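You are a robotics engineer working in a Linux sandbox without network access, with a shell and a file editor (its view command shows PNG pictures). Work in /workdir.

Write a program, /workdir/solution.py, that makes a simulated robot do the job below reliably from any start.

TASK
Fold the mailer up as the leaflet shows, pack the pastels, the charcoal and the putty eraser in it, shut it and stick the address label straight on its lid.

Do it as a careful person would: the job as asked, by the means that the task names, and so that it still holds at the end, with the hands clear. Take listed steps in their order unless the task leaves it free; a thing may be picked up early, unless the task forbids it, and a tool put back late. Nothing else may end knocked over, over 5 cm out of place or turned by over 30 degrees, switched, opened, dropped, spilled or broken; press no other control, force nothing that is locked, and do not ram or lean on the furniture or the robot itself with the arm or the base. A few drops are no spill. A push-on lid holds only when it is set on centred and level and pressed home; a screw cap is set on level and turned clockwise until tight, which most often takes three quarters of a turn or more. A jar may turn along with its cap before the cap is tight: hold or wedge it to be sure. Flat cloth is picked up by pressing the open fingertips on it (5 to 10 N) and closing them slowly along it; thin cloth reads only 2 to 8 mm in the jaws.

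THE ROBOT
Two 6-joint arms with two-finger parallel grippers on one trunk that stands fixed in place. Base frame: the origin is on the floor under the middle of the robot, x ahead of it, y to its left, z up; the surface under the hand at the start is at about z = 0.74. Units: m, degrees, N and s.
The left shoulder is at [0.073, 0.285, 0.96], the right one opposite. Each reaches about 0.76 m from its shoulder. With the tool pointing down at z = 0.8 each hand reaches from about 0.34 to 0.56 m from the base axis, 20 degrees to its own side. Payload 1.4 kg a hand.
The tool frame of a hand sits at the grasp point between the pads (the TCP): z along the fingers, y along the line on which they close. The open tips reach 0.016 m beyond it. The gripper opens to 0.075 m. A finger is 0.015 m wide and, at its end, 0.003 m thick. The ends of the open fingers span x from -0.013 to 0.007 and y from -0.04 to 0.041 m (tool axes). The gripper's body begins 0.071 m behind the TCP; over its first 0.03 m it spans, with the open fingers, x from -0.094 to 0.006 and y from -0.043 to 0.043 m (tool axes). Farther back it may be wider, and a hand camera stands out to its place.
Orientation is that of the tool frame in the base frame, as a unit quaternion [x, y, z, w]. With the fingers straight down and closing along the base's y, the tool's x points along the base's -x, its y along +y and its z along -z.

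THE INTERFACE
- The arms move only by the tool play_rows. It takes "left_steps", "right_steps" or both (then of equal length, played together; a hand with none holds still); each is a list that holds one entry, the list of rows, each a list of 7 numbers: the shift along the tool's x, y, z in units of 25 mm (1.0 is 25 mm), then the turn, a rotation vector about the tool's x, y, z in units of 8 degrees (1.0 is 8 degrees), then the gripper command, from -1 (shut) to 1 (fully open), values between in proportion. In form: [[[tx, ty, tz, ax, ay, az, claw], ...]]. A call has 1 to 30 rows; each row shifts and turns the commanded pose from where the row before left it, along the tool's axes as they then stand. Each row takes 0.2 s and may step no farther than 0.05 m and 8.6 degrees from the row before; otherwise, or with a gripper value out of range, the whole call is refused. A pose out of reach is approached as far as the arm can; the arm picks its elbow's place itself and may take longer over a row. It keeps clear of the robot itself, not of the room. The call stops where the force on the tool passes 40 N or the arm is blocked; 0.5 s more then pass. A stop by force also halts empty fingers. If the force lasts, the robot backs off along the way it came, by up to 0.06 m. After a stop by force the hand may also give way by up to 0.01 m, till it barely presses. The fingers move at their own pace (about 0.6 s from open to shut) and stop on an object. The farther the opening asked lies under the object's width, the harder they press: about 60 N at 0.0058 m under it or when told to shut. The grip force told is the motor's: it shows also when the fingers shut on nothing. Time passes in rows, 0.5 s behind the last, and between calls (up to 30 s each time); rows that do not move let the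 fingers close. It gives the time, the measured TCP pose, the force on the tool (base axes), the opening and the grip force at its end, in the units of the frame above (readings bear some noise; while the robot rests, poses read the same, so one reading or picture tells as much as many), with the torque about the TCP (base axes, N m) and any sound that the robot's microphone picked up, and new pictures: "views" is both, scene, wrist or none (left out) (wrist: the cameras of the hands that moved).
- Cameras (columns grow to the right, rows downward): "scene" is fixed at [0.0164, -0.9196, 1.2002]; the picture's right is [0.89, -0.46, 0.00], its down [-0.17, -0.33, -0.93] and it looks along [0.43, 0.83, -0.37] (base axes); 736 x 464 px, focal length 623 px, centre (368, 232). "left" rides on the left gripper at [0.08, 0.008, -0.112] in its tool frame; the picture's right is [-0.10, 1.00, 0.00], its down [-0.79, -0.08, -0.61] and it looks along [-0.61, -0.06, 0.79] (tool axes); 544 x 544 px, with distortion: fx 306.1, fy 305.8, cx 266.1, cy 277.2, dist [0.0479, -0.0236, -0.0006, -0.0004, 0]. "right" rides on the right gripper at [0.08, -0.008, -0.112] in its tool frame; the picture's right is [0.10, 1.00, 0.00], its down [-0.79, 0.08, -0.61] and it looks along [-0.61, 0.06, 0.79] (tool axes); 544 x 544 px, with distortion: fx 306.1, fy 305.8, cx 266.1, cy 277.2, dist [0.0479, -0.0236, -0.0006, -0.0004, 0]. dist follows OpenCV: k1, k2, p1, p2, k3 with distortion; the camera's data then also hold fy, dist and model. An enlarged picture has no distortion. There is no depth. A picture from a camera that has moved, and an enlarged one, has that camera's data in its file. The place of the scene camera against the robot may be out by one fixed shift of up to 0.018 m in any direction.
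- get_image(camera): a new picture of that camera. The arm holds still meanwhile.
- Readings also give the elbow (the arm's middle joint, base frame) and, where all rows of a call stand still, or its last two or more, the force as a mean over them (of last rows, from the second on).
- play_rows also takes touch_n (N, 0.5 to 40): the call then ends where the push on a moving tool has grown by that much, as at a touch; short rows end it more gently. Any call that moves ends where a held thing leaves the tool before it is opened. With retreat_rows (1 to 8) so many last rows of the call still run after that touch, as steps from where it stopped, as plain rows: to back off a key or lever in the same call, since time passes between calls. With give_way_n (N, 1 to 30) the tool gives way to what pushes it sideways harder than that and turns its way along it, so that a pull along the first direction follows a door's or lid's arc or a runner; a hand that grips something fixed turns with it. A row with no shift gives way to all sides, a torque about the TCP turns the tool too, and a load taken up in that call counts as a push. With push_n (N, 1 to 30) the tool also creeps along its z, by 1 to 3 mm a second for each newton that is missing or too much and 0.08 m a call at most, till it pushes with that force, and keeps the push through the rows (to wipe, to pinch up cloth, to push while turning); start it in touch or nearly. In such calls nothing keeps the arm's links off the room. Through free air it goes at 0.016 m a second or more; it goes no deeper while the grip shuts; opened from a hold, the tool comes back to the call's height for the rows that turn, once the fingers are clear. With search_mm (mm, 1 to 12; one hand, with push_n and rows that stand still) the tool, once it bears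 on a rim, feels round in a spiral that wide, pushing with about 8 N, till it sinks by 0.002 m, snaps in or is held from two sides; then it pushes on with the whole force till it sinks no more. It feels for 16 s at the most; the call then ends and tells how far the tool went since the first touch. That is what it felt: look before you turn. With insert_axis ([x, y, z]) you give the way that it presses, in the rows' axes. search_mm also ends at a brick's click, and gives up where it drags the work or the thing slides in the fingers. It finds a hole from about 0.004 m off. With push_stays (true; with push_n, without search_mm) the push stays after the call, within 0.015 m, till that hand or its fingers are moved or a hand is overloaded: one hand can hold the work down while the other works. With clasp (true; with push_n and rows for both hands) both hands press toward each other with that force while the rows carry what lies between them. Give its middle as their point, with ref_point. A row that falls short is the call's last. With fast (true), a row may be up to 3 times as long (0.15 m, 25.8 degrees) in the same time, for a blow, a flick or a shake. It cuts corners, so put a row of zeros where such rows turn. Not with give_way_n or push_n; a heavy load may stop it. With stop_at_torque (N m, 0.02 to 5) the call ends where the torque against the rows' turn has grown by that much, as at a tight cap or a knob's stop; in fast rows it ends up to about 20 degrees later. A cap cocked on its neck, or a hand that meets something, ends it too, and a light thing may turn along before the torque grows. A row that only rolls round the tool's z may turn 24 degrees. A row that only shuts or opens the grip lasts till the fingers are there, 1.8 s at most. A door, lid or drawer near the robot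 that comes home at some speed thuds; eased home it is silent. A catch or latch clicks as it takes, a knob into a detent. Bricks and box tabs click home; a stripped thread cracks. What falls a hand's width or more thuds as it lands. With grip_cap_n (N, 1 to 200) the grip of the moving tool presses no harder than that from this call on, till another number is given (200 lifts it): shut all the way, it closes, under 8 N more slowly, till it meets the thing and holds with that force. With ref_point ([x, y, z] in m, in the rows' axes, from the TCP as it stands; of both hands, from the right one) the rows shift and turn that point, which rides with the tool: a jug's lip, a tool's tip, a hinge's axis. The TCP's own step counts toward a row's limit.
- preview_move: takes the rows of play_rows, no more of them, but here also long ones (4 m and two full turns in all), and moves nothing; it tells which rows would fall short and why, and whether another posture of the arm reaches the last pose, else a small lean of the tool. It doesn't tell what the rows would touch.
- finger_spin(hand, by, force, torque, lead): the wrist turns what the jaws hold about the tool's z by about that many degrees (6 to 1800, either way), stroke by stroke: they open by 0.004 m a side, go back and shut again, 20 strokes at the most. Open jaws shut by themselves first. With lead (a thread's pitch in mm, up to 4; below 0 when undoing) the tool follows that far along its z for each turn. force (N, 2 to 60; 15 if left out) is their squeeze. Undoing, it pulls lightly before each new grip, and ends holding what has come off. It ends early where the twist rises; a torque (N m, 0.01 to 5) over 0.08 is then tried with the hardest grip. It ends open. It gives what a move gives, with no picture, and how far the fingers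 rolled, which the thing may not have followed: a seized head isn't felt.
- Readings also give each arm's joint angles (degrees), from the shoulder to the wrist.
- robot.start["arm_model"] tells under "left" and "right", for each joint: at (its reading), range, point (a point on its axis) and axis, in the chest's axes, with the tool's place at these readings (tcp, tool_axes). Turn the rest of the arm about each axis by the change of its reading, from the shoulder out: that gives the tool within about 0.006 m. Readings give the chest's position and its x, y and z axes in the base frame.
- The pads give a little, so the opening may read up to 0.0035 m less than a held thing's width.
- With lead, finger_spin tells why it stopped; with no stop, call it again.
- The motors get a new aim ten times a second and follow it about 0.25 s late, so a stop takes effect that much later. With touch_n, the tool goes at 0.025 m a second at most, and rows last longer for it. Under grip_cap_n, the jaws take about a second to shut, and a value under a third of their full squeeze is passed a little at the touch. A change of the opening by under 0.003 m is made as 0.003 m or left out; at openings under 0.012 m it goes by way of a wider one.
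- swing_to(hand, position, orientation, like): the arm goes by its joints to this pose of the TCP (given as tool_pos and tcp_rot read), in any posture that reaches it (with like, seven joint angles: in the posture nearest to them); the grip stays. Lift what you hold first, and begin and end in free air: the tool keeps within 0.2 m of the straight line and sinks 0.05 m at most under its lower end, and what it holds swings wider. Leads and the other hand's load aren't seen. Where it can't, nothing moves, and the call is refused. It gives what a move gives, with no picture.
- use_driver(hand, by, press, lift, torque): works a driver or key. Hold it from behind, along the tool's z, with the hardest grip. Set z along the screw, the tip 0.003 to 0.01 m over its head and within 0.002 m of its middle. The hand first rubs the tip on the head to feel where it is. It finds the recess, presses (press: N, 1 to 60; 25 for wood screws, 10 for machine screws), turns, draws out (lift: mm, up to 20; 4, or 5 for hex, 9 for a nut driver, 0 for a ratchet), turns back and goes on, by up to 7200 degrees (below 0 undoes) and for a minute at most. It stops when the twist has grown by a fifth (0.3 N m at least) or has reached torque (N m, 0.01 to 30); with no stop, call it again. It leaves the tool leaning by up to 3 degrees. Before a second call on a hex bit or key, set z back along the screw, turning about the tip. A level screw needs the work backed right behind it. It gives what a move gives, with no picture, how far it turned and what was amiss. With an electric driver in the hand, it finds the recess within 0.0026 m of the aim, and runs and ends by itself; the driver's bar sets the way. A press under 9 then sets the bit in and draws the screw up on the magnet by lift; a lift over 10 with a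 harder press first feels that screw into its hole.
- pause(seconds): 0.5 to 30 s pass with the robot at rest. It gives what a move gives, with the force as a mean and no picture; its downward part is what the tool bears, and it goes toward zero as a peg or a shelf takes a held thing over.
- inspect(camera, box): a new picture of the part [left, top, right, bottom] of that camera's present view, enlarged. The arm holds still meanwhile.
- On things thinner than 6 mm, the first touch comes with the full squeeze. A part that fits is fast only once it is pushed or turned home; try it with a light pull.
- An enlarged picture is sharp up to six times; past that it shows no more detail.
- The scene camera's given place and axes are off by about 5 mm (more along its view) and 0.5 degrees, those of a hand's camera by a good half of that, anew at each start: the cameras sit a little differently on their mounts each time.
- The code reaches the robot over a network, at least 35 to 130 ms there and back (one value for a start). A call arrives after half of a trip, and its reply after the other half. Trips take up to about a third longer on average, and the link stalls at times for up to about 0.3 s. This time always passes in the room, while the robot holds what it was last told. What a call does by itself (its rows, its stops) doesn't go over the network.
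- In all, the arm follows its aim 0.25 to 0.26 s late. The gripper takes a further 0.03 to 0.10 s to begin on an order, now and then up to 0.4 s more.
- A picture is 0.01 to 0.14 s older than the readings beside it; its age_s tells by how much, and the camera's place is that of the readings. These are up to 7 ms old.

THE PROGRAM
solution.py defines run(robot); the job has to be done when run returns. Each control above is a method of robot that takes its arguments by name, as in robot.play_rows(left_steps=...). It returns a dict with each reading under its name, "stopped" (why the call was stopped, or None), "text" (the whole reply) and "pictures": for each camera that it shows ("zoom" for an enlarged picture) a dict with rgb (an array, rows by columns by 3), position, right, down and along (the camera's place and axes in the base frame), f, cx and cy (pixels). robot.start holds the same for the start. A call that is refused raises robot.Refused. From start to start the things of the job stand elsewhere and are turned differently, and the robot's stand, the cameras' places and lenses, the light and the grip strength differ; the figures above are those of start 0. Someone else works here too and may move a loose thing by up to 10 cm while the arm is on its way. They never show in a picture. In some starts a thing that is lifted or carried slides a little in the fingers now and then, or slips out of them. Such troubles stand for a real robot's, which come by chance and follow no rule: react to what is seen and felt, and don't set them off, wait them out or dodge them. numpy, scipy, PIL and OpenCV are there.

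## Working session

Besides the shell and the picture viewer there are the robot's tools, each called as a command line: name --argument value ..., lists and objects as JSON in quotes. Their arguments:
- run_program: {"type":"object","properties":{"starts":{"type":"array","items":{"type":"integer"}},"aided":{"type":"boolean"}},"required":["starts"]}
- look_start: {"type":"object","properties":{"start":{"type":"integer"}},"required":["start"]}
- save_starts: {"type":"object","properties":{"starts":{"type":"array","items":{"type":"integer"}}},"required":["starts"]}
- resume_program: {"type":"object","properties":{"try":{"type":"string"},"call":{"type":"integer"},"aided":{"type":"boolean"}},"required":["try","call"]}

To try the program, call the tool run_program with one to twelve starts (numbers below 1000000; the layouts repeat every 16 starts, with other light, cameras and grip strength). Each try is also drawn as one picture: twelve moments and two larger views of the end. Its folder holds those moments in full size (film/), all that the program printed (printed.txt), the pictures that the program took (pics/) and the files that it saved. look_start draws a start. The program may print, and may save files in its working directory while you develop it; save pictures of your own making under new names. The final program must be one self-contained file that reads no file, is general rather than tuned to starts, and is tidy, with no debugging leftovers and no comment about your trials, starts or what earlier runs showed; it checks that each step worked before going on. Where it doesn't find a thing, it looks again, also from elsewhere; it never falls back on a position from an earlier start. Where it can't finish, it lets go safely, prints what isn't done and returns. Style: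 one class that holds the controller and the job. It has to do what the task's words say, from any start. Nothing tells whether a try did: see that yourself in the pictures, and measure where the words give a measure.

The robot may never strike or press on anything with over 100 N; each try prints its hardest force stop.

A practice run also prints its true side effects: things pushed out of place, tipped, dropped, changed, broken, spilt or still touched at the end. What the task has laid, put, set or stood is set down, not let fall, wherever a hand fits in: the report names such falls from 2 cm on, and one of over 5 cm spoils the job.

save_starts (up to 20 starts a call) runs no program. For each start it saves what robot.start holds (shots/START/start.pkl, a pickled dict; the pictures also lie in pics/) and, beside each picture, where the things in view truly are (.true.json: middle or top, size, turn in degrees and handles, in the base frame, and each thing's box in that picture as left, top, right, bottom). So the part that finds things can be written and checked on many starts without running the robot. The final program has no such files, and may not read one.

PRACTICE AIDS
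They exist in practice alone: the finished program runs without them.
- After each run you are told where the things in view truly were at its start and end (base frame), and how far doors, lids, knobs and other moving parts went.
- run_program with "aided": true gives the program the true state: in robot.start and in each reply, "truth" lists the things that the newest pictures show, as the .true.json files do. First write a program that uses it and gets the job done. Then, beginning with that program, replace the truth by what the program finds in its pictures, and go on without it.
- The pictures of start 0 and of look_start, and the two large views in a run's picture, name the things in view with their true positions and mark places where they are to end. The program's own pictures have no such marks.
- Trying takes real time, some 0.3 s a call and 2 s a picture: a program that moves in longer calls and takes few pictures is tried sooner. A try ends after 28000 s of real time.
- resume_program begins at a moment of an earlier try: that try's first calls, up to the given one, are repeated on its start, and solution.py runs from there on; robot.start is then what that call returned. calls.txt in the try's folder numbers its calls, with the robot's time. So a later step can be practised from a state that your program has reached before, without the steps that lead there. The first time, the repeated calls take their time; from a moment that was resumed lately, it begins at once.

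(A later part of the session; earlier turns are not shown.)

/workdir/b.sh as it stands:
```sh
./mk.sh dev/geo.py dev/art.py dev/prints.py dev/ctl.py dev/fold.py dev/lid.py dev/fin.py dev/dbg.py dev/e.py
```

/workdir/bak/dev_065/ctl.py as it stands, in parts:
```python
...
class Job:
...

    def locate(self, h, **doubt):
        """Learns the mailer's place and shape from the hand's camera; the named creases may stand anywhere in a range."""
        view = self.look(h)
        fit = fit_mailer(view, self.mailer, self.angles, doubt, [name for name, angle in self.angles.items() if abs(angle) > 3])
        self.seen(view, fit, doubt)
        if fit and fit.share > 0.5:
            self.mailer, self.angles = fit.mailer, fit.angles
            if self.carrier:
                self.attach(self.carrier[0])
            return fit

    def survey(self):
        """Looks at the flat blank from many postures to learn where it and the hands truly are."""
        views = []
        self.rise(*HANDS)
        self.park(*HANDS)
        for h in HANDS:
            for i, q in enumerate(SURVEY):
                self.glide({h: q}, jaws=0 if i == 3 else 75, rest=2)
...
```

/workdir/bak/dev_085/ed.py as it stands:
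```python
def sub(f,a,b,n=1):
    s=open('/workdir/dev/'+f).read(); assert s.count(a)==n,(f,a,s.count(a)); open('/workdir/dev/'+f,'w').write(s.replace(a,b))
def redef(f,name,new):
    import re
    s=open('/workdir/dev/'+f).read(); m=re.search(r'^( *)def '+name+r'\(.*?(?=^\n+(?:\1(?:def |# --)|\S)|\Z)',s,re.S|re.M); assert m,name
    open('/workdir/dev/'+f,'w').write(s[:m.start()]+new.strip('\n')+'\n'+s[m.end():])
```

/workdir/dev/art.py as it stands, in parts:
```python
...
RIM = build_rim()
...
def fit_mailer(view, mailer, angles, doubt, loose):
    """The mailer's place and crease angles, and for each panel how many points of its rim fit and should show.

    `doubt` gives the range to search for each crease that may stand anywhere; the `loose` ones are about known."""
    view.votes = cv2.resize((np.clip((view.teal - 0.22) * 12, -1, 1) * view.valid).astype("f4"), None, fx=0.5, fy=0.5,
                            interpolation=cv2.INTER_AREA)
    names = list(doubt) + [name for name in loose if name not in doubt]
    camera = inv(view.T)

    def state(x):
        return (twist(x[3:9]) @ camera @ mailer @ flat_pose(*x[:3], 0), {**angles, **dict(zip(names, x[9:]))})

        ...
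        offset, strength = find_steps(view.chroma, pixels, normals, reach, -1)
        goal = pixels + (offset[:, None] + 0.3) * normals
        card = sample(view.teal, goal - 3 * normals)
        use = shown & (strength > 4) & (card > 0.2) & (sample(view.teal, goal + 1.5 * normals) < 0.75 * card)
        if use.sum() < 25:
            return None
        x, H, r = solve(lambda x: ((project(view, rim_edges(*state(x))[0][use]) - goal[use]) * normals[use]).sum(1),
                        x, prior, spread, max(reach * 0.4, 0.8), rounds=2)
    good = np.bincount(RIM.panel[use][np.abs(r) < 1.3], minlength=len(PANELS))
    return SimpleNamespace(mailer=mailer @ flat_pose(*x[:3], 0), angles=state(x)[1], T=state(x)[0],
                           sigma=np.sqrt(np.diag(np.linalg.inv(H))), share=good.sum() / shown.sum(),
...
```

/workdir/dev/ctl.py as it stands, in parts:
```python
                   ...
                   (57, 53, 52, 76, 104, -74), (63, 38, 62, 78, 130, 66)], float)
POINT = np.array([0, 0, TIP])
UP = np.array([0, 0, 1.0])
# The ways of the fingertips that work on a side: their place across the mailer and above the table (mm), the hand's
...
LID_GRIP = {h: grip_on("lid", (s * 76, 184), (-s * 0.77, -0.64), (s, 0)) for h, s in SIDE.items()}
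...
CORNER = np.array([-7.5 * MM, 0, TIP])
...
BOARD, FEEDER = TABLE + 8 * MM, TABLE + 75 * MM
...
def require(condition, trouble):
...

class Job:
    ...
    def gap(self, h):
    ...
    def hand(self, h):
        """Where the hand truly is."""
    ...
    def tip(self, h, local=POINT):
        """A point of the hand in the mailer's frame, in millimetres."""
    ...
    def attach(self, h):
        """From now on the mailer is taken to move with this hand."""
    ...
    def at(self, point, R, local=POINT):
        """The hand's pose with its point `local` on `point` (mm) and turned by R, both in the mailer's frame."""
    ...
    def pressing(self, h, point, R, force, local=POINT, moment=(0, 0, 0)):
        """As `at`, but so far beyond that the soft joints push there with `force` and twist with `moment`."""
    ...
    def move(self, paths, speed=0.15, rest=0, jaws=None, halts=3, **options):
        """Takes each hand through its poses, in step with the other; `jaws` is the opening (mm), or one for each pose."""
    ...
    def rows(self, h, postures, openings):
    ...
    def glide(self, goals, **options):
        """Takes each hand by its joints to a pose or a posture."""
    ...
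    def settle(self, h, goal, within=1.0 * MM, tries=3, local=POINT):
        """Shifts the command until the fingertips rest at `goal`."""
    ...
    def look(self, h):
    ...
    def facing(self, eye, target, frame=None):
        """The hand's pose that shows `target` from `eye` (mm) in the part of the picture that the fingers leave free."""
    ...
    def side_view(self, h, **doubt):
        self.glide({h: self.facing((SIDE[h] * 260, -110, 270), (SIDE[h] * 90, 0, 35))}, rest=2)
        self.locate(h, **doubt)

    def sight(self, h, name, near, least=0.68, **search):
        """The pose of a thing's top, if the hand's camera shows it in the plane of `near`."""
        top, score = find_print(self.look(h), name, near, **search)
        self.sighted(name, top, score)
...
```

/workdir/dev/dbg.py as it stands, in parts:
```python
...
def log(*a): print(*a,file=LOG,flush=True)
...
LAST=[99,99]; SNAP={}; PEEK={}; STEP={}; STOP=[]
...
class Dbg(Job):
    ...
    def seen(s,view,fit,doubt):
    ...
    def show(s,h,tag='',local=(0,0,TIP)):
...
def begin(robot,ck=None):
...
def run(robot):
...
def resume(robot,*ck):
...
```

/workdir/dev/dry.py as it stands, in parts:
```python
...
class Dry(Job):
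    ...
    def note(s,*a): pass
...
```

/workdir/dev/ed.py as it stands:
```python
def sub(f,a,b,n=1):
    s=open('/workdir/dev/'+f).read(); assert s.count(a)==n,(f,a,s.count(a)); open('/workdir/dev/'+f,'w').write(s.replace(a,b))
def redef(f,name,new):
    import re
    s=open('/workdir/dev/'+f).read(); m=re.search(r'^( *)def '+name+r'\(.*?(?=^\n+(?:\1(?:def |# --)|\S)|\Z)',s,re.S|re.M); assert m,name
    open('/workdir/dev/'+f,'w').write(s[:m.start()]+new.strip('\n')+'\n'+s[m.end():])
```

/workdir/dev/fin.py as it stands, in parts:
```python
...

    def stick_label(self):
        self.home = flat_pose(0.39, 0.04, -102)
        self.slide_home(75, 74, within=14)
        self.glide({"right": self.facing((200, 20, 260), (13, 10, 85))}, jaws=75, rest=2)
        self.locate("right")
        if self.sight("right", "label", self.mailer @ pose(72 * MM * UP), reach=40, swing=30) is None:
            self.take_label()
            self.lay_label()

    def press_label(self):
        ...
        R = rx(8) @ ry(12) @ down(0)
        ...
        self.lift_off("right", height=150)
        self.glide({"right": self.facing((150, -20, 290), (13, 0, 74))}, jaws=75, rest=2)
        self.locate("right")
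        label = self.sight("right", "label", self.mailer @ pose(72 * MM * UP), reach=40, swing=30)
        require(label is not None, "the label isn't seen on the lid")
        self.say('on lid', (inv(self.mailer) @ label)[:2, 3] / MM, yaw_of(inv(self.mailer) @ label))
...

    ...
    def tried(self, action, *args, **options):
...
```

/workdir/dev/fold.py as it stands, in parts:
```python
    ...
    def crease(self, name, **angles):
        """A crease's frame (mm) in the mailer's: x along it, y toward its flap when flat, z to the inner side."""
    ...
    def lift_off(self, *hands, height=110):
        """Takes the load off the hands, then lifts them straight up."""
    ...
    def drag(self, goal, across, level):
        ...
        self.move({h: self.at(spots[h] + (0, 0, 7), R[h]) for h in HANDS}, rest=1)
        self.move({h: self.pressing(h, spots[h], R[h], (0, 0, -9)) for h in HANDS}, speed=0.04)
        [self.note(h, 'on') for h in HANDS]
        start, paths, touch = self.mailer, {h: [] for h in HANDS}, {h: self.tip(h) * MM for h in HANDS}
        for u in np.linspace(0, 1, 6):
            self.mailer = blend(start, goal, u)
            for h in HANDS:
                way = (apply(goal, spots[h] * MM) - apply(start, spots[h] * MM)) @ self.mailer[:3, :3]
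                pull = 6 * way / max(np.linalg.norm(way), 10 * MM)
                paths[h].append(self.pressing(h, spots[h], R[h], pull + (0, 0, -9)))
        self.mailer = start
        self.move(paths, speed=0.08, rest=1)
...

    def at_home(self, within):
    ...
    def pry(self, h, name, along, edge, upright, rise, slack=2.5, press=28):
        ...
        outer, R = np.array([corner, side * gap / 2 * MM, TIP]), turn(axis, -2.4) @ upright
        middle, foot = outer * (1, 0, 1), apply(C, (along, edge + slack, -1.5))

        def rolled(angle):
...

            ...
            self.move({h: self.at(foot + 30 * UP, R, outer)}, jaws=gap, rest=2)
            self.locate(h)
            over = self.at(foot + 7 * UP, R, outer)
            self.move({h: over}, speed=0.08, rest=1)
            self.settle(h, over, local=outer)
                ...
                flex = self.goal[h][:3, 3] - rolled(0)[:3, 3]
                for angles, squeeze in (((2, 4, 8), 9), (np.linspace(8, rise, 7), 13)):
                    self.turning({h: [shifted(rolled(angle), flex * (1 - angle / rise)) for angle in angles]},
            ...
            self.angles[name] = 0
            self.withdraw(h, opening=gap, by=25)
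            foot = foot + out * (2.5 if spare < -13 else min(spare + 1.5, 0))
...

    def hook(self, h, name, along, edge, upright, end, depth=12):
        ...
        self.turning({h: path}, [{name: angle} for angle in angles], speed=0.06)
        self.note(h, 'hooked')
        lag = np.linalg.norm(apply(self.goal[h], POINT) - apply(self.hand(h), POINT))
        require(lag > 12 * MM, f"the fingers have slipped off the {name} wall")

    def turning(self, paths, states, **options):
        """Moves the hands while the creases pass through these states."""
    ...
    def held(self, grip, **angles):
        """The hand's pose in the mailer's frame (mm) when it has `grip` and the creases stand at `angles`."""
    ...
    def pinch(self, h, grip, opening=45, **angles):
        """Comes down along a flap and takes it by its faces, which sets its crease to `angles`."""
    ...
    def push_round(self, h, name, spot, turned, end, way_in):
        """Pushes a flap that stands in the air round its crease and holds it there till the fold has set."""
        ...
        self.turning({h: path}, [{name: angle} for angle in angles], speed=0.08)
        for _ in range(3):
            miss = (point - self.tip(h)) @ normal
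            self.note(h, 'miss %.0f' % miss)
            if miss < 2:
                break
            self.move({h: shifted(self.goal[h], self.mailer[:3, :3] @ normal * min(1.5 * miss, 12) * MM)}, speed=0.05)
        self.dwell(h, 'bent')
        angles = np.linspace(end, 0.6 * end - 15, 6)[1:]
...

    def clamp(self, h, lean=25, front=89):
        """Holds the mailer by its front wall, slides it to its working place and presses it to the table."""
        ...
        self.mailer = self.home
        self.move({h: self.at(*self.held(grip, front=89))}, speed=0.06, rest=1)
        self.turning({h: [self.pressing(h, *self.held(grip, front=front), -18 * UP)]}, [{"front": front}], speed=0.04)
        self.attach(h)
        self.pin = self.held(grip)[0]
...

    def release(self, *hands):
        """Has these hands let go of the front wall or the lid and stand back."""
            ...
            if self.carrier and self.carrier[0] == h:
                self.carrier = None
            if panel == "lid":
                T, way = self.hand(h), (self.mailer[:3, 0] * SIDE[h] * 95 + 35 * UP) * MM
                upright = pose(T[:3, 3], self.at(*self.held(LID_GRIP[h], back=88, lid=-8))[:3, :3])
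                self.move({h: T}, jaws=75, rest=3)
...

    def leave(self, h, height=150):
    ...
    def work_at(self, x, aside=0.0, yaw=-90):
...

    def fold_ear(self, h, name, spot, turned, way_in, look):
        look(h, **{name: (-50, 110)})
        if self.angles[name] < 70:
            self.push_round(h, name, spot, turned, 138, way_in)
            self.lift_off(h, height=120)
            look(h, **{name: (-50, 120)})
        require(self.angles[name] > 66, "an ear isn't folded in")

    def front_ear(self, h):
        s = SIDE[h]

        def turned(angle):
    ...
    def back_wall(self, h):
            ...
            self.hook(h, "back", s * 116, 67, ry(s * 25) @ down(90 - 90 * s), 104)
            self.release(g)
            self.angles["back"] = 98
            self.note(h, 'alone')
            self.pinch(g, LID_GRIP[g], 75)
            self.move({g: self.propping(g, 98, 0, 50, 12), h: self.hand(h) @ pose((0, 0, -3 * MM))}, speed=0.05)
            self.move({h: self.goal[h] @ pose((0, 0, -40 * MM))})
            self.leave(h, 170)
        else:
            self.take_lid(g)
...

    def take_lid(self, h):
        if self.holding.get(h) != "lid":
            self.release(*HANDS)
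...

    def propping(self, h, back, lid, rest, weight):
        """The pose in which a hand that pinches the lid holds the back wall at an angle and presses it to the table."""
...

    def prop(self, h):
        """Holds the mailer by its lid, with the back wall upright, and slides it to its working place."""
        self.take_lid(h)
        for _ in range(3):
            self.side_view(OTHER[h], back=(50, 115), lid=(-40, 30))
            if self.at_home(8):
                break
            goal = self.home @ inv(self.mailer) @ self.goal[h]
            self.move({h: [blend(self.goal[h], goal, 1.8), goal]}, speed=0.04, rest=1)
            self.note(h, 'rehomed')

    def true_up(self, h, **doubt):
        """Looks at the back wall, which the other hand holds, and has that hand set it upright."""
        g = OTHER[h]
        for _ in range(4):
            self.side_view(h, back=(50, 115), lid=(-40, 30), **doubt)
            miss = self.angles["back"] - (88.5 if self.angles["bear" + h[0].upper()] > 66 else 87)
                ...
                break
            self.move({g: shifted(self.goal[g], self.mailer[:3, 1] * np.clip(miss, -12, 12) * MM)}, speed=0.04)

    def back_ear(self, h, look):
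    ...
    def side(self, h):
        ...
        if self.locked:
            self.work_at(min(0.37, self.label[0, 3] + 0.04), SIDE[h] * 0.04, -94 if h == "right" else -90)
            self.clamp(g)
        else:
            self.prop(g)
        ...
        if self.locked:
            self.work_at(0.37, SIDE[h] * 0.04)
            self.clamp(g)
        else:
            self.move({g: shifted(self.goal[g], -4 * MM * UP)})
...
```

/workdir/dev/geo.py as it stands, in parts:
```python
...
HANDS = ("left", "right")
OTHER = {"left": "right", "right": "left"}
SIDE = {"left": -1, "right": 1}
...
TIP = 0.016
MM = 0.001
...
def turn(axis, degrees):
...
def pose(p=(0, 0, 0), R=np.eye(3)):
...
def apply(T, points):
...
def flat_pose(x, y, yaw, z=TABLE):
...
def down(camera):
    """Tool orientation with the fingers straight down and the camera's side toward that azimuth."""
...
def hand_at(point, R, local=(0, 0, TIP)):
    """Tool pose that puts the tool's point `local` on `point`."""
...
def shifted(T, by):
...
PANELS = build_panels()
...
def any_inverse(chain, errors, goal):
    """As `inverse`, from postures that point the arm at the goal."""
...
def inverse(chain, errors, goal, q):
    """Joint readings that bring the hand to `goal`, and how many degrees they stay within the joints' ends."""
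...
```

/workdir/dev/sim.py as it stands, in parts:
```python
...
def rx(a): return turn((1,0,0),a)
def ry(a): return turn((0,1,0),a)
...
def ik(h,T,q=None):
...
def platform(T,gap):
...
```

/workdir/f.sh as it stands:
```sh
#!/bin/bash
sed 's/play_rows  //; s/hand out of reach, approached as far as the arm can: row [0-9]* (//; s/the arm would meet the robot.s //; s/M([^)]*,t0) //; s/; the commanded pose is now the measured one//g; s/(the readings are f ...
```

```bash
cd /workdir; cat > /tmp/p.py <<'EOF'
exec(open('dev/ed.py').read())
sub('art.py','''    """The mailer's place and crease angles, and for each panel how many points of its rim fit and should show.
''','''    """The mailer's place and crease angles, and the share of its rim that the picture shows there.
''')
s=open('dev/art.py').read(); i=s.index('    good = np.bincount(')
open('dev/art.py','w').write(s[:i]+'''    good, due = (np.bincount(k, minlength=len(PANELS)) for k in (RIM.panel[use][np.abs(r) < 1.3], RIM.panel[shown]))
    flaps = [name in doubt and all(other.parent != name for other in PANELS.values()) for name in PANELS]
    share = min([good.sum() / due.sum(), *(0.15 + (good[flaps] + 4) / (due[flaps] + 4))])
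    return SimpleNamespace(mailer=mailer @ flat_pose(*x[:3], 0), angles=state(x)[1], share=share,
                           T=state(x)[0], good=dict(zip(PANELS, good)), shown=dict(zip(PANELS, due)))
''')
redef('ctl.py','locate','''
    def locate(self, h, **doubt):
        """Learns the mailer's place and shape from the hand's camera; the named creases may stand anywhere in a range."""
        view, best = self.look(h), None
        loose = [name for name, angle in self.angles.items() if abs(angle) > 3 and name not in self.locked]
        for x, y, yaw in GUESSES:
            far = np.hypot(x, y) > 20
            if best and (far or best.share > 0.75):
                break
            fit = fit_mailer(view, self.mailer @ flat_pose(x * MM, y * MM, yaw, 0), self.angles, doubt, loose)
            if fit and fit.share > (best.share if best else 0.6 if far else 0.45):
                best = fit
        self.seen(view, best, doubt)
        require(best, "the mailer isn't seen where it was")
        self.mailer, self.angles = best.mailer, best.angles
        if self.carrier:
            self.attach(self.carrier[0])
''')
sub('ctl.py','''POINT = np.array([0, 0, TIP])
''','''# Where the mailer is sought, from where it should be: shifts (mm) and a turn.
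GUESSES = [(0, 0, 0), (0, -10, -4), (0, -10, 4), (0, 12, 0), (70, 0, 0), (-70, 0, 0), (0, 70, 0), (0, -70, 0),
           (0, 25, 25), (0, 25, -25), (60, 60, 0), (-60, 60, 0), (60, -60, 0), (-60, -60, 0)]
POINT = np.array([0, 0, TIP])
''')
# drag
sub('fold.py','''        self.move({h: self.pressing(h, spots[h], R[h], (0, 0, -9)) for h in HANDS}, speed=0.04)
        [self.note(h, 'on') for h in HANDS]
        start, paths, touch = self.mailer, {h: [] for h in HANDS}, {h: self.tip(h) * MM for h in HANDS}
''','''        self.move({h: [self.pressing(h, spots[h], R[h], -force * UP) for force in (4, 14)] for h in HANDS}, speed=0.04)
        [self.note(h, 'on') for h in HANDS]
        start, paths, touch = self.mailer, {h: [] for h in HANDS}, {h: self.tip(h) * MM for h in HANDS}
''')
sub('fold.py','''                way = (apply(goal, spots[h] * MM) - apply(start, spots[h] * MM)) @ self.mailer[:3, :3]
                pull = 6 * way / max(np.linalg.norm(way), 10 * MM)
                paths[h].append(self.pressing(h, spots[h], R[h], pull + (0, 0, -9)))
''','''                way = (apply(goal, touch[h]) - apply(start, touch[h])) @ self.mailer[:3, :3]
                pull = 7 * way / max(np.linalg.norm(way), 10 * MM)
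                paths[h].append(self.pressing(h, touch[h] / MM, R[h], pull - 15 * UP))
''')
# withdraw
redef('fold.py','withdraw','''
    def withdraw(self, h, opening, by):
        """Unloads a hand, opens it and draws it back along its fingers."""
        T = self.hand(h)
        self.move({h: [T @ pose((0, 0, -2 * MM))] * 3}, jaws=[self.gap(h) / MM] * 2 + [opening], rest=2)
        self.move({h: T @ pose((0, 0, -by * MM))}, grip_cap_n=200)
''')
# pry
sub('fold.py','''            self.locate(h)
            over = self.at(foot + 7 * UP, R, outer)
''','''            self.locate(h, **doubt)
            if self.angles[name] > 9:
                return
            over, doubt = self.at(foot + 7 * UP, R, outer), {name: (0, 30)}
''')
sub('fold.py','''        middle, foot = outer * (1, 0, 1), apply(C, (along, edge + slack, -1.5))
''','''        middle, foot, doubt = outer * (1, 0, 1), apply(C, (along, edge + slack, -1.5)), {}
''')
sub('fold.py','np.linspace(8, rise, 7), 13','np.linspace(8, rise, 13), 13')
# hook
sub('fold.py','''        self.note(h, 'hooked')
''','''        for _ in range(3):
            miss = (self.tip(h) - point) @ out - 12
            self.note(h, 'hooked %.0f' % miss)
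            if miss < 3:
                break
            self.move({h: shifted(self.goal[h], self.mailer[:3, :3] @ out * -min(1.5 * miss, 12) * MM)}, speed=0.05, rest=1)
''')
sub('fold.py','''            self.pinch(g, LID_GRIP[g], 75)
            self.move({g: self.propping(g, 98, 0, 50, 12), h: self.hand(h) @ pose((0, 0, -3 * MM))}, speed=0.05)
            self.move({h: self.goal[h] @ pose((0, 0, -40 * MM))})
            self.leave(h, 170)
''','''            taken = any(self.tried(self.catch_lid, g) for _ in range(2))
            eased = {h: self.hand(h) @ pose((0, 0, -3 * MM))}
            self.move({**eased, g: self.propping(g, 98, 0, 50, 12)} if taken else eased, speed=0.05)
            self.move({h: self.goal[h] @ pose((0, 0, -40 * MM))})
            self.leave(h, 170)
            require(taken, "the lid can't be caught")
''')
sub('fold.py','''    def take_lid(self, h):
''','''    def catch_lid(self, h):
        self.release(h)
        self.tried(self.side_view, h, back=(60, 115), lid=(-15, 15))
        self.pinch(h, LID_GRIP[h], 75)

    def take_lid(self, h):
''')
sub('fold.py','''            self.release(g)
            self.angles["back"] = 98
            self.note(h, 'alone')
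''','''            self.angles["back"] = 98
''')
# clamp
sub('fold.py','''        self.move({h: self.at(*self.held(grip, front=89))}, speed=0.06, rest=1)
''','''        self.move({h: self.at(*self.held(grip, front=89))}, speed=0.06, rest=1)
        self.settle(h, self.goal[h], within=3 * MM)
''')
redef('fold.py','prop','''
    def prop(self, h):
        """Holds the mailer by its lid, with the back wall upright, and slides it to its working place."""
        self.take_lid(h)
        self.side_view(OTHER[h], back=(50, 115), lid=(-40, 30))
        if not self.at_home(8):
            self.carrier = None
            self.move({h: self.propping(h, 90, -24, 86, 2)}, speed=0.05, rest=1)
            self.mailer = self.home
            self.move({h: self.propping(h, 90, -24, 86, 2)}, speed=0.04, rest=1)
            self.settle(h, self.at(*self.held(LID_GRIP[h], back=90, lid=-24)), within=4 * MM, tries=2)
            self.note(h, 'slid home')
            self.turning({h: [self.propping(h, 92, -24, 82, 12)]}, [{"back": 92, "lid": -24}], speed=0.05, rest=1)
            self.attach(h)
            self.note(h, 'rehomed')
''')
sub('fold.py','''            self.move({g: shifted(self.goal[g], self.mailer[:3, 1] * np.clip(miss, -12, 12) * MM)}, speed=0.04)
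''','''            self.carrier = None
            self.move({g: shifted(self.goal[g], self.mailer[:3, 1] * np.clip(miss, -12, 12) * MM)}, speed=0.04)
            self.attach(g)
''')
redef('fold.py','fold_ear','''
    def fold_ear(self, h, name, spot, turned, way_in, look):
        """Bends an ear so far that it springs back to nearly square."""
        look(h, **{name: (-50, 110 if self.angles[name] > 20 else 25)})
        for end in (142, 149):
            if self.angles[name] < 81.5:
                self.push_round(h, name, spot, turned, end if self.angles[name] > 66 else 142, way_in)
                self.lift_off(h, height=120)
                look(h, **{name: (-50, 120)})
        require(self.angles[name] > 72, "an ear isn't folded in")
''')
sub('fold.py','''            self.work_at(0.37, SIDE[h] * 0.04)
            self.clamp(g)
''','''            self.work_at(0.37, SIDE[h] * 0.04)
            self.clamp(g, front=86)
''')
sub('fold.py','''-94 if h == "right" else -90)
            self.clamp(g)
''','''-94 if h == "right" else -90)
            self.clamp(g, front=86)
''')
# label
sub('fin.py','''        self.glide({"right": self.facing((150, -20, 290), (13, 0, 74))}, jaws=75, rest=2)
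        self.locate("right")
        label = self.sight("right", "label", self.mailer @ pose(72 * MM * UP), reach=40, swing=30)
''','''        label = self.label_on_lid()
''')
sub('fin.py','''        self.glide({"right": self.facing((200, 20, 260), (13, 10, 85))}, jaws=75, rest=2)
        self.locate("right")
        if self.sight("right", "label", self.mailer @ pose(72 * MM * UP), reach=40, swing=30) is None:
''','''        if self.label_on_lid() is None:
''')
sub('fin.py','''    def stick_label(self):
''','''    def label_on_lid(self):
        self.glide({"right": self.facing((200, 20, 260), (13, 10, 85))}, jaws=75, rest=2)
        self.tried(self.locate, "right")
        return self.sight("right", "label", self.mailer @ pose(72 * MM * UP), least=0.3, reach=40, swing=30)

    def stick_label(self):
''')
EOF
python3 /tmp/p.py; ./b.sh; cat dev/dry.py | cut -c1-330
```

```text
built
"offline dry run: reach + clearances. usage: from dry import *"
exec(open('/workdir/dev/sim.py').read())
import sys
def log(*a): pass
exec(''.join(open('/workdir/dev/'+f).read() for f in ('prints.py','ctl.py','fold.py','lid.py','fin.py')))
def require(*a): pass
def fit_label(*a): return np.eye(4)
class Dry(Job):
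    def __init__(s,x0,y0,yaw=-90):
        s.real={h:np.eye(4) for h in HANDS}; Job.__init__(s,SimpleNamespace(start=_s)); s.home=s.mailer=flat_pose(x0,y0,yaw); s.gaps={h:0.075 for h in HANDS}; s.real={}; s.rec=[]; s.loaded={}
        for h in HANDS: s.aimed[h]=PARKED.copy(); s.goal[h]=s.real[h]=s.posed(h,PARKED)
        s.reply=dict(s.reply,stopped=None,text='')
    def note(s,*a): pass
    say=starting=note
    def look(s,h): return None
    def can_reach(s,h,T): return ik(h,T)[1]>4
    def sight(s,h,name,near,**k):
        if name=='label': return flat_pose(*s.L,-90,FEEDER) if h=='left' else s.mailer if 'dabbed' in s.__dict__ else None
        return flat_pose(*s.IT[name],near[2,3])
    def dab(s,*a): s.dabbed=1; Job.dab(s,*a)
    def dwell(s,*a): pass
    def locate(s,*a,**k): return True
    def settle(s,*a,**k): pass
    def turning(s,paths,states,**o):
        for i,st in enumerate(states):
            s.angles.update(st); s.fine=False; s.move({h:p[i] for h,p in paths.items()},**{k:(v[i] if isinstance(v,list) else v) for k,v in o.items()}); s.fine=True
    def hand(s,h): return s.real[h]
    def gap(s,h): return s.gaps[h]
    def pressing(s,h,point,R,force,local=POINT,moment=(0,0,0)):
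        T=Job.pressing(s,h,point,R,force,local,moment); s.loaded[id(T)]=(T,s.at(point,R,local)); return T
    def move(s,paths,speed=0.15,rest=0,jaws=None,**o):
        paths={h:[p] if isinstance(p,np.ndarray) else list(p) for h,p in paths.items()}; n=max(map(len,paths.values()))
        f=sys._getframe(1); names=[]
        while f and f.f_code.co_name not in('<module>','trial'): names.append(f'{f.f_code.co_name}:{f.f_lineno}' if not names or names[-1].startswith(('glide','hover','turning')) else f.f_code.co_name); f=f.f_back
        tag='<'.join(k for k in names if not k.startswith(('glide','hover','turning','<')) and k!='f')
        for i in range(n):
            A=dict(s.real); G=dict(s.goal); B={}
            for h,p in paths.items():
                T=p[min(i,len(p)-1)]; B[h]=s.loaded[id(T)][1] if id(T) in s.loaded else s.real[h] if T is s.goal[h] else T; s.goal[h]=T
                if isinstance(jaws,list): jaws=jaws[-1]
                if jaws is not None: s.gaps[h]=(max(jaws,3) if o.get('grip_cap_n',200)==200 else jaws+14)*MM
            m=max(1,int(max(max(np.linalg.norm(untwist(inv(A[h])@B[h])[:3])/0.03,np.linalg.norm(untwist(inv(A[h])@B[h])[3:])/0.2) for h in B)+0.5))
            m=m if getattr(s,'fine',True) else 1
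            for k in range(1,m+1):
                mg={}
                for h in B:
                    s.real[h]=blend(A[h],B[h],k/m); s.aimed[h],mg[h]=inverse(s.chain[h],s.errors[h],blend(G[h],s.goal[h],k/m),s.aimed[h])
                s.rec.append((tag,dict(s.real),dict(s.gaps),dict(s.aimed),mg,s.mailer,dict(s.angles)))
        return True
def report(j,lim=dict(margin=6,hands=20,body=25,card=3,leaflet=15,feeder=12),skip={}):
    worst={}
    def put(k,tag,v,extra=''):
        if v<lim[k] and ((k,tag) not in worst or v<worst[k,tag][0]): worst[k,tag]=(v,extra)
    for tag,T,g,q,mg,M,ang in j.rec:
        held={}
        for h in mg:
            put('margin',tag,mg[h],h[0]+str(np.round(q[h]).astype(int))); put('body',tag,1000*platform(T[h],g[h]),h[0])
            if 'L' in j.__dict__:
                c=apply(T[h],cloud(g[h]))-(*j.L,TABLE)
                put('leaflet',tag,1000*np.maximum((0.185+0.53*c[:,2]-c[:,0])*0.88,np.maximum(c[:,1]+0.505,c[:,2]-0.265)).min(),h[0]); sc,sr=spheres(h,T[h],q[h]); sc=sc-(*j.L,TABLE); put('leaflet',tag,1000*(np.maximum((0.185+0.53*sc[:,2]-sc[:,0])*0.88,np.maximum(sc[:,1]+0.505,sc[:,2]-0.265))-sr).min(),h[0]+' arm'); put('feeder',t
            for n,d in {} if lim['card']<-99 else to_panels(inv(M)@T[h],g[h],ang,q=q[h],h=h,M=M,skip=[n for n,P in panel_poses(ang).items() if P[2,2]>0.99 or any(k in tag and n.startswith(v) for k,v in skip.items())]).items():
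                if n!='table' and not (d<0 and g[h]<0.004 and h in held.get(n[:5],())): put('card',tag,1000*d,h[0]+' '+n)
        if np.linalg.norm(T['left'][:3,3]-T['right'][:3,3])<0.33: put('hands',tag,1000*between(T['left'],g['left'],T['right'],g['right'],q['left'],q['right']))
    for (k,tag),(v,e) in worst.items(): print(f'   {k} {v:.0f} {tag} {e}')
def trial(fn,places,**kw):
    for p in places:
        j=Dry(*p); print(p)
        try: fn(j)
        except Unfinished as e:
            import traceback; print('   FAIL',e,[f'{f.name}:{f.lineno}' for f in traceback.extract_tb(e.__traceback__)[2:-2]])
        report(j,**kw)
    return j
```

```bash
cd /workdir; cat > /tmp/p.py <<'EOF'
exec(open('dev/ed.py').read())
sub('fold.py','jaws=[self.gap(h) / MM] * 2 + [opening]','jaws=[self.opening[h]] * 2 + [opening]')
sub('fold.py','(self.tip(h) - point) @ out - 12','(self.tip(h) - point) @ out + 4')
EOF
python3 /tmp/p.py; grep -n 'def platform' -A9 dev/sim.py | cut -c1-220; grep -h 'short by' runs/085_start10/log.txt | ./f.sh 100 | sort | uniq | head -5; cat > /tmp/a.py <<'EOF'
__name__='x'; exec(open('/workdir/dev/dry.py').read())
j=Dry(0.37,0); C=j.crease('back'); print(apply(C@pose(R=rx(104)),(116,67,-1.5))+turn(C[:3,0],55)@(3.5*C[:3,1]-12*UP))
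for L in ((.298,.33),(.298,.38),(.348,.28),(.348,.33),(.348,.48),(.448,.43),(.448,.33)):
    lab=flat_pose(*L,-90,FEEDER); out=[]
    for r in (-30,-40,-48,-55):
        R=rx(46)@ry(r)@down(0); b=[];m=[];f=[]
        for y,z in ((-65,60),(-58,22),(-39,3),(-20,125)):
            T=lab@hand_at(np.array([-4,y,z])*MM,R,CORNER); b.append(platform(T,0.04)*1000); m.append(ik('left',T)[1])
        out.append('%d: b%.0f,%.0f,%.0f m%.0f'%(r,*b[:3],min(m)))
    print(L,' | '.join(out))
EOF
python3 /tmp/a.py
```

```text
64:def platform(T,gap):
65-    p=apply(T,cloud(gap)); return np.hypot(np.maximum(p[:,0]-0.15,0),np.maximum(p[:,2]-0.825,0)).min()
66-def draw(items,angles,size=420,views=((0,90),(0,0),(90,0)),centre=(0,0.02,0.08),span=0.5):
67-    "items: (T in mailer frame,gap,colour). views: (azimuth, elevation) orthographic"
68-    ims=[]
69-    for az,el in views:
70-        R=rx(el-90)@rz(-az); im=np.full((size,size,3),255,'u1'); polys=[]
71-        f=lambda p:((apply(pose(R=R),np.asarray(p)-centre)[:,:2]*(1,-1)/span+0.5)*size).astype('i4')
72-        dep=lambda p:(R@np.mean(p,0))[2]
73-        for n,P in panel_poses(angles).items():
   # 191 left row 2: the arm would meet the other arm; short by 0.015 m and 0.0 degrees)
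   # 549 left row 12: body; short by 0.006 m and 7.0 degrees)
   # 563 left row 12: body; short by 0.006 m and 7.0 degrees)
   # 577 left row 12: body; short by 0.006 m and 7.0 degrees)
[116.     56.084  62.857]
(0.298, 0.33) -30: b52,27,24 m22 | -40: b51,26,24 m24 | -48: b50,25,26 m15 | -55: b49,25,30 m7
(0.298, 0.38) -30: b52,27,24 m27 | -40: b51,26,24 m15 | -48: b50,25,26 m6 | -55: b49,25,30 m-2
(0.348, 0.28) -30: b83,59,67 m13 | -40: b83,60,71 m23 | -48: b82,62,75 m26 | -55: b82,65,80 m23
(0.348, 0.33) -30: b83,59,67 m25 | -40: b83,60,71 m30 | -48: b82,62,75 m25 | -55: b82,65,80 m13
(0.348, 0.48) -30: b83,59,67 m20 | -40: b83,60,71 m3 | -48: b82,62,75 m-10 | -55: b82,65,80 m-21
(0.448, 0.43) -30: b158,145,147 m35 | -40: b160,148,154 m25 | -48: b163,154,155 m8 | -55: b166,155,155 m-9
(0.448, 0.33) -30: b158,145,147 m36 | -40: b160,148,154 m30 | -48: b163,154,155 m26 | -55: b166,155,155 m22
```

```bash
cd /workdir; python3 - <<'EOF'
exec(open('/workdir/dev/ed.py').read())
redef('dbg.py','preview','''
def preview(j,h,Ts):
    q,m=any_inverse(j.chain[h],j.errors[h],Ts[0])
    if m<1: return 'ik'
    qs=list(np.linspace(j.aimed[h],q,11)[1:])
    for T in Ts[1:]: qs.append(inverse(j.chain[h],j.errors[h],T,qs[-1])[0])
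    t=j.robot.r.preview_move(**{h+'_steps':[j.rows(h,qs,[40]*len(qs))]})['text']
    return ' '.join(f'{int(a)-10}:{float(b)*1000:.0f}/{float(c):.0f}' for a,b,c in re.findall(r'row (\\d+) \\([^)]*?short by ([\\d.]+) m and ([\\d.]+)',t)[:3]) or ('ok' if 'short' not in t else t[-150:])
''')
EOF
cat > dev/e.py <<'EOF'
def exp(robot):
    j=resume(robot,'085_start9','1'); LAST[:]=2,0
    for L in ((.298,.33),(.285,.33),(.285,.38),(.335,.28),(.335,.33)):
        lab=flat_pose(*L,-90,FEEDER)
        for p,r in ((46,-30),(46,-40),(46,-48),(40,-40)):
            R=rx(p)@ry(r)@down(0)
            log(L,p,r,'|',preview(j,'left',[lab@hand_at(np.array([-4,y,z])*MM,R,CORNER) for y,z in ((-20,125),(-20,80),(-50,50),(-58,22),(-39,3),(-65,60))]))
    j.run(1)
EOF
./b.sh; python3 dev/t8.py 1 17 1 2 2>&1 | cut -c1-150
```

```text
built
1 (0.401, 0.117, -87.878)
   body 30 pry:517<front_wall l
   body 33 jaws:291<pry<front_wall l
   body 36 pry:525<front_wall l
   body 40 fold:602<front_wall l
   feeder 10 hook:569<back_wall l
   feeder 11 back_wall:768 l
   feeder 3 pry:517<raise_side<side_wall<side l
   feeder 6 jaws:291<pry<raise_side<side_wall<side l
   feeder 8 pry:525<raise_side<side_wall<side l
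   body 31 pry:525<raise_side<side_wall<side l
   body 31 withdraw:581<raise_side<side_wall<side l
   body 31 withdraw:582<raise_side<side_wall<side l
   feeder 10 raise_side:867<side_wall<side l
   body 41 feel_down:1131<pick<pack r
   body 41 feel_down:1132<pick<pack r
   hands 8 shut:1095 
   feeder 7 take_label:1210<stick_label l
2 (0.336, -0.048, -61.728)
   body 31 pry:517<front_wall r
   body 34 jaws:291<pry<front_wall r
   body 35 pry:525<front_wall r
   body 40 fold:602<front_wall r
   body 33 pry:525<raise_side<side_wall<side r
   body 33 withdraw:581<raise_side<side_wall<side r
   body 33 withdraw:582<raise_side<side_wall<side r
   feeder 10 pry:517<raise_side<side_wall<side l
   body 24 feel_down:1131<pick<pack r
   body 24 feel_down:1132<pick<pack r
   body 27 pick:1146<pack r
   body 27 jaws:291<pick<pack r
   hands 8 shut:1095 
   feeder 7 take_label:1210<stick_label l
```

resume_program --try "085_start9" --call 26 --aided true

```text
start 9: the program ran to its end; ended at 66 s after 0 calls; force stops 0; side effects: none; picture: runs/087_start9/film.png
truly, at the start (base frame, m): mailer middle [0.294, 0.007, 0.741], turned -96.0 degrees; pastels middle [0.463, -0.331, 0.757], turned -86.0 degrees; mailer inside top [0.298, 0.006, 0.743], turned -96.0 degrees; charcoal middle [0.388, -0.332, 0.756], turned -92.0 degrees; putty eraser middle [0.325, -0.344, 0.756], turned -81.0 degrees; label middle [0.348, 0.38, 0.815], turned -90.0 degrees; picking board middle [0.398, -0.332, 0.744], turned -89.0 degrees; mailer front wall middle [0.2, 0.016, 0.741], turned to -0.0 degrees (shut 90.0, open 0.0); mailer left outer wall middle [0.307, 0.14, 0.741], turned to -0.0 degrees (shut 90.0, open 0.0); mailer left front ear middle [0.213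, 0.137, 0.741], turned to -0.0 degrees (shut 90.0, open 0.0); mailer left wall top middle [0.311, 0.179, 0.741], turned to 0.0 degrees (shut 90.0, open 0.0); mailer right inner wall middle [0.272, -0.203, 0.741], turned to 0.0 degrees (shut 90.0, open 0.0); mailer back wall middle [0.388, -0.003, 0.741], turned to -0.0 degrees (shut 90.0, open 0.0); mailer left back ear middle [0.398, 0.118, 0.741], turned to 0.0 degrees (shut 90.0, open 0.0); mailer right wall top middle [0.276, -0.165, 0.741], turned to 0.0 degrees (shut 90.0, open 0.0); mailer left inner wall middle [0.315, 0.217, 0.741], turned to 0.0 degrees (shut 90.0, open 0.0)
truly, at the end (base frame, m): mailer middle [0.294, 0.007, 0.741], turned -96.0 degrees; pastels middle [0.463, -0.331, 0.757], turned -86.0 degrees; mailer inside top [0.298, 0.006, 0.743], turned -96.0 degrees; charcoal middle [0.388, -0.332, 0.756], turned -92.0 degrees; putty eraser middle [0.325, -0.344, 0.756], turned -81.0 degrees; label middle [0.348, 0.38, 0.815], turned -90.0 degrees; label feeder middle [0.374, 0.38, 0.777], turned -90.0 degrees; picking board middle [0.398, -0.332, 0.744], turned -89.0 degrees; mailer left inner wall middle [0.315, 0.217, 0.741], turned to 0.0 degrees (shut 90.0, open 0.0); mailer right inner wall middle [0.272, -0.203, 0.741], turned to 0.0 degrees (shut 90.0, open 0.0); mailer left wall top middle [0.311, 0.179, 0.741], turned to 0.0 degrees (shut 90.0, open 0.0); mailer right wall top middle [0.276, -0.165, 0.741], turned to 0.0 degrees (shut 90.0, open 0.0); mailer left outer wall middle [0.307, 0.14, 0.741], turned to -0.0 degrees (shut 90.0, open 0.0); mailer right outer wall middle [0.28, -0.127, 0.741], turned to -0.0 degrees (shut 90.0, open 0.0); mailer left front ear middle [0.213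, 0.137, 0.741], turned to -0.0 degrees (shut 90.0, open 0.0); folded orange t-shirt middle [0.372, 0.585, 0.771], turned -89.0 degrees
truly, parts that move: mailer front wall turns from 90 (shut) to 0 (open) degrees: -0 at the start, -0 to -0 on the way, -0 at the end; mailer left outer wall turns from 90 (shut) to 0 (open) degrees: -0 at the start, -0 to -0 on the way, -0 at the end; mailer left front ear turns from 90 (shut) to 0 (open) degrees: -0 at the start, -0 to -0 on the way, -0 at the end; mailer left wall top turns from 90 (shut) to 0 (open) degrees: 0 at the start, 0 to 0 on the way, 0 at the end; mailer right inner wall turns from 90 (shut) to 0 (open) degrees: 0 at the start, 0 to 0 on the way, 0 at the end; mailer back wall turns from 90 (shut) to 0 (open) degrees: -0 at the start, -0 to -0 on the way, -0 at the end; mailer left back ear turns from 90 (shut) to 0 (open) degrees: 0 at the start, 0 to 0 on the way, 0 at the end; mailer right wall top turns from 90 (shut) to 0 (open) degrees: 0 at the start, 0 to 0 on the way, 0 at the end
```

```bash
cd /workdir; cat runs/087*/log.txt | ./f.sh 110
```

```text
EXC NameError("name 'resume' is not defined") ['exp:2033']
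```

```bash
cd /workdir; cat >> dev/dbg.py <<'EOF'

def resume(robot,*ck):
    j=begin(robot,ck); j.robot.truth=robot.start.get('truth',[]); return j
EOF
./b.sh; grep -B6 -A9 '# 191 ' runs/085_start10/log.txt | ./f.sh 150; sed -n '/===== 5/,/^181/p' runs/085_start5/log.txt | ./f.sh 110 | head -14
```

```text
built
181 SEE l 0.53/122 mv -0.4,-5.1,-0.3 err 1,-6,-1 back=0(7) fearL=83(75)
184 down l p -108.2,129.0,-5.7 d 14,10,-16 F 3,2,26 g74 back=3 bearL=0 fearL=75
186 pinned l p -107.4,55.8,-2.8 d 13,10,-20 F 2,4,25 g72 
187 lifted l p -107.5,54.1,-3.3 d 10,-2,-15 F 0,3,25 g72 back=11
188 pried l p -106.0,55.5,-5.4 d -2,-44,-24 F -1,7,17 g64 back=41 fearL=73
189 held l p -106.5,85.0,15.2 d -3,-41,-30 F -2,5,17 g64 
   # 191 left row 2: the arm would meet the other arm; short by 0.015 m and 0.0 degrees)
191 TROUBLE an arm fell short of its aim ['back_wall:1312', 'withdraw:1134', 'move:806', 'after_halt:824', 'require:688']
198 SEE l 0.91/290 mv -1.6,1.3,1.4 err -0,-4,-0 front=83(88) back=12 lid=-2 fearL=72(67)
202 SEE l 0.79/214 mv 1.1,2.0,-0.1 err 1,-2,-0 back=12
205 behind l p -116.9,129.6,5.9 d 1,1,-3 F -0,0,2 g0 back=12 lid=-2
206 hooked l p -113.9,52.6,58.0 d -24,-44,-55 F -2,-0,17 g0 back=98 bearL=8 fearL=67
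209 alone l p -114.9,52.8,58.2 d -23,-45,-56 F -3,-1,17 g0 M(0.369,-0.014,0.743,-87.0,t1) front=88 outerL=1
212 pinched r p 77.5,43.4,126.1 d -2,-0,-1 F 1,1,2 g2 
216 has it r p 77.4,26.8,118.3 d 13,-25,-17 F 3,2,11 g2 back=105 lid=-10
218 bent r p 78.7,-28.7,89.5 d 17,-22,-20 F 3,0,12 g2 back=146 bearR=-24 lid=-45
===== 5 fold up the back wall call 153 t 356.8 03:28:58
157 SEE l 0.85/128 mv -0.5,1.3,0.1 err 5,1,-0 
161 down l p -107.9,128.4,-4.9 d 12,14,-16 F 2,-4,26 g73 
163 pinned l p -107.1,55.8,-2.0 d 11,14,-20 F 2,-2,28 g72 
164 lifted l p -106.7,53.5,-2.7 d 10,2,-15 F 1,1,27 g71 back=7
165 pried l p -106.0,50.2,-6.6 d 2,-39,-22 F 0,2,21 g58 bearL=1
169 SEE l 0.47/129 mv -1.5,-4.5,-0.8 err 4,-2,-2 back=0(7) fearL=88(85)
172 down l p -109.6,129.4,-4.7 d 16,13,-16 F -2,-10,26 g73 back=4 fearL=85
174 pinned l p -108.6,56.7,-1.8 d 14,13,-20 F 2,1,28 g72 
175 lifted l p -107.8,53.6,-3.0 d 12,3,-15 F 1,3,27 g71 back=11 bearL=-1
176 pried l p -105.7,51.6,-6.2 d 0,-40,-22 F -2,2,18 g54 back=8 bearL=1
180 SEE l 0.42/132 mv -0.2,-1.6,0.3 err 5,-4,-3 back=0(8) fearL=87(84)
180 SEE l 0.42/132 mv -0.3,-1.6,0.3 err 5,-4,-3 back=0(8) fearL=87(84)
180 SEE l 0.48/119 mv 2.5,-0.4,0.6 err 7,-3,-2 back=0(8)
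```

resume_program --try "085_start9" --call 26 --aided true

```text
start 9: the program ran to its end; ended at 152 s after 77 calls; force stops 0; side effects: none; picture: runs/088_start9/film.png
truly, at the start (base frame, m): mailer middle [0.294, 0.007, 0.741], turned -96.0 degrees; pastels middle [0.463, -0.331, 0.757], turned -86.0 degrees; mailer inside top [0.298, 0.006, 0.743], turned -96.0 degrees; charcoal middle [0.388, -0.332, 0.756], turned -92.0 degrees; putty eraser middle [0.325, -0.344, 0.756], turned -81.0 degrees; label middle [0.348, 0.38, 0.815], turned -90.0 degrees; picking board middle [0.398, -0.332, 0.744], turned -89.0 degrees; mailer front wall middle [0.2, 0.016, 0.741], turned to -0.0 degrees (shut 90.0, open 0.0); mailer left outer wall middle [0.307, 0.14, 0.741], turned to -0.0 degrees (shut 90.0, open 0.0); mailer left front ear middle [0.213, 0.137, 0.741], turned to -0.0 degrees (shut 90.0, open 0.0); mailer left wall top middle [0.311, 0.179, 0.741], turned to 0.0 degrees (shut 90.0, open 0.0); mailer right inner wall middle [0.272, -0.203, 0.741], turned to 0.0 degrees (shut 90.0, open 0.0); mailer back wall middle [0.388, -0.003, 0.741], turned to -0.0 degrees (shut 90.0, open 0.0); mailer left back ear middle [0.398, 0.118, 0.741], turned to 0.0 degrees (shut 90.0, open 0.0); mailer right wall top middle [0.276, -0.165, 0.741], turned to 0.0 degrees (shut 90.0, open 0.0); mailer left inner wall middle [0.315, 0.217, 0.741], turned to 0.0 degrees (shut 90.0, open 0.0)
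truly, at the end (base frame, m): mailer middle [0.361, 0.032, 0.742], turned -97.0 degrees; pastels middle [0.463, -0.331, 0.757], turned -86.0 degrees; mailer inside top [0.365, 0.032, 0.743], turned -97.0 degrees; charcoal middle [0.388, -0.332, 0.756], turned -92.0 degrees; putty eraser middle [0.325, -0.344, 0.756], turned -81.0 degrees; label middle [0.348, 0.38, 0.815], turned -90.0 degrees; mailer right wall top middle [0.341, -0.14, 0.742], turned to 0.4 degrees (shut 90.0, open 0.0); mailer right outer wall middle [0.345, -0.101, 0.742], turned to 0.0 degrees (shut 90.0, open 0.0); mailer right inner wall middle [0.336, -0.178, 0.742], turned to 0.0 degrees (shut 90.0, open 0.0); label feeder middle [0.374, 0.38, 0.777], turned -90.0 degrees; mailer right front ear middle [0.254, -0.077, 0.742], turned to 0.0 degrees (shut 90.0, open 0.0); mailer right back ear middle [0.439, -0.1, 0.742], turned to 0.0 degrees (shut 90.0, open 0.0); mailer left inner wall middle [0.386, 0.242, 0.742], turned to 0.0 degrees (shut 90.0, open 0.0); mailer left wall top middle [0.382, 0.204, 0.742], turned to 0.3 degrees (shut 90.0, open 0.0); mailer front wall middle [0.268, 0.043, 0.742], turned to 0.0 degrees (shut 90.0, open 0.0); mailer back wall middle [0.455, 0.021, 0.742], turned to 0.0 degrees (shut 90.0, open 0.0)
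truly, parts that move: mailer front wall turns from 90 (shut) to 0 (open) degrees: -0 at the start, -0 to -0 on the way, 0 at the end; mailer left outer wall turns from 90 (shut) to 0 (open) degrees: -0 at the start, -0 to -0 on the way, -0 at the end; mailer left front ear turns from 90 (shut) to 0 (open) degrees: -0 at the start, -0 to -0 on the way, 0 at the end; mailer left wall top turns from 90 (shut) to 0 (open) degrees: 0 at the start, 0 to 0.3 on the way, 0.3 at the end; mailer right inner wall turns from 90 (shut) to 0 (open) degrees: 0 at the start, 0 to 0.1 on the way, 0 at the end; mailer back wall turns from 90 (shut) to 0 (open) degrees: -0 at the start, -0 to -0 on the way, 0 at the end; mailer left back ear turns from 90 (shut) to 0 (open) degrees: 0 at the start, 0 to 0 on the way, 0 at the end; mailer right wall top turns from 90 (shut) to 0 (open) degrees: 0 at the start, 0 to 0.4 on the way, 0.4 at the end
Trouble: the mailer won't slide to its working place
```

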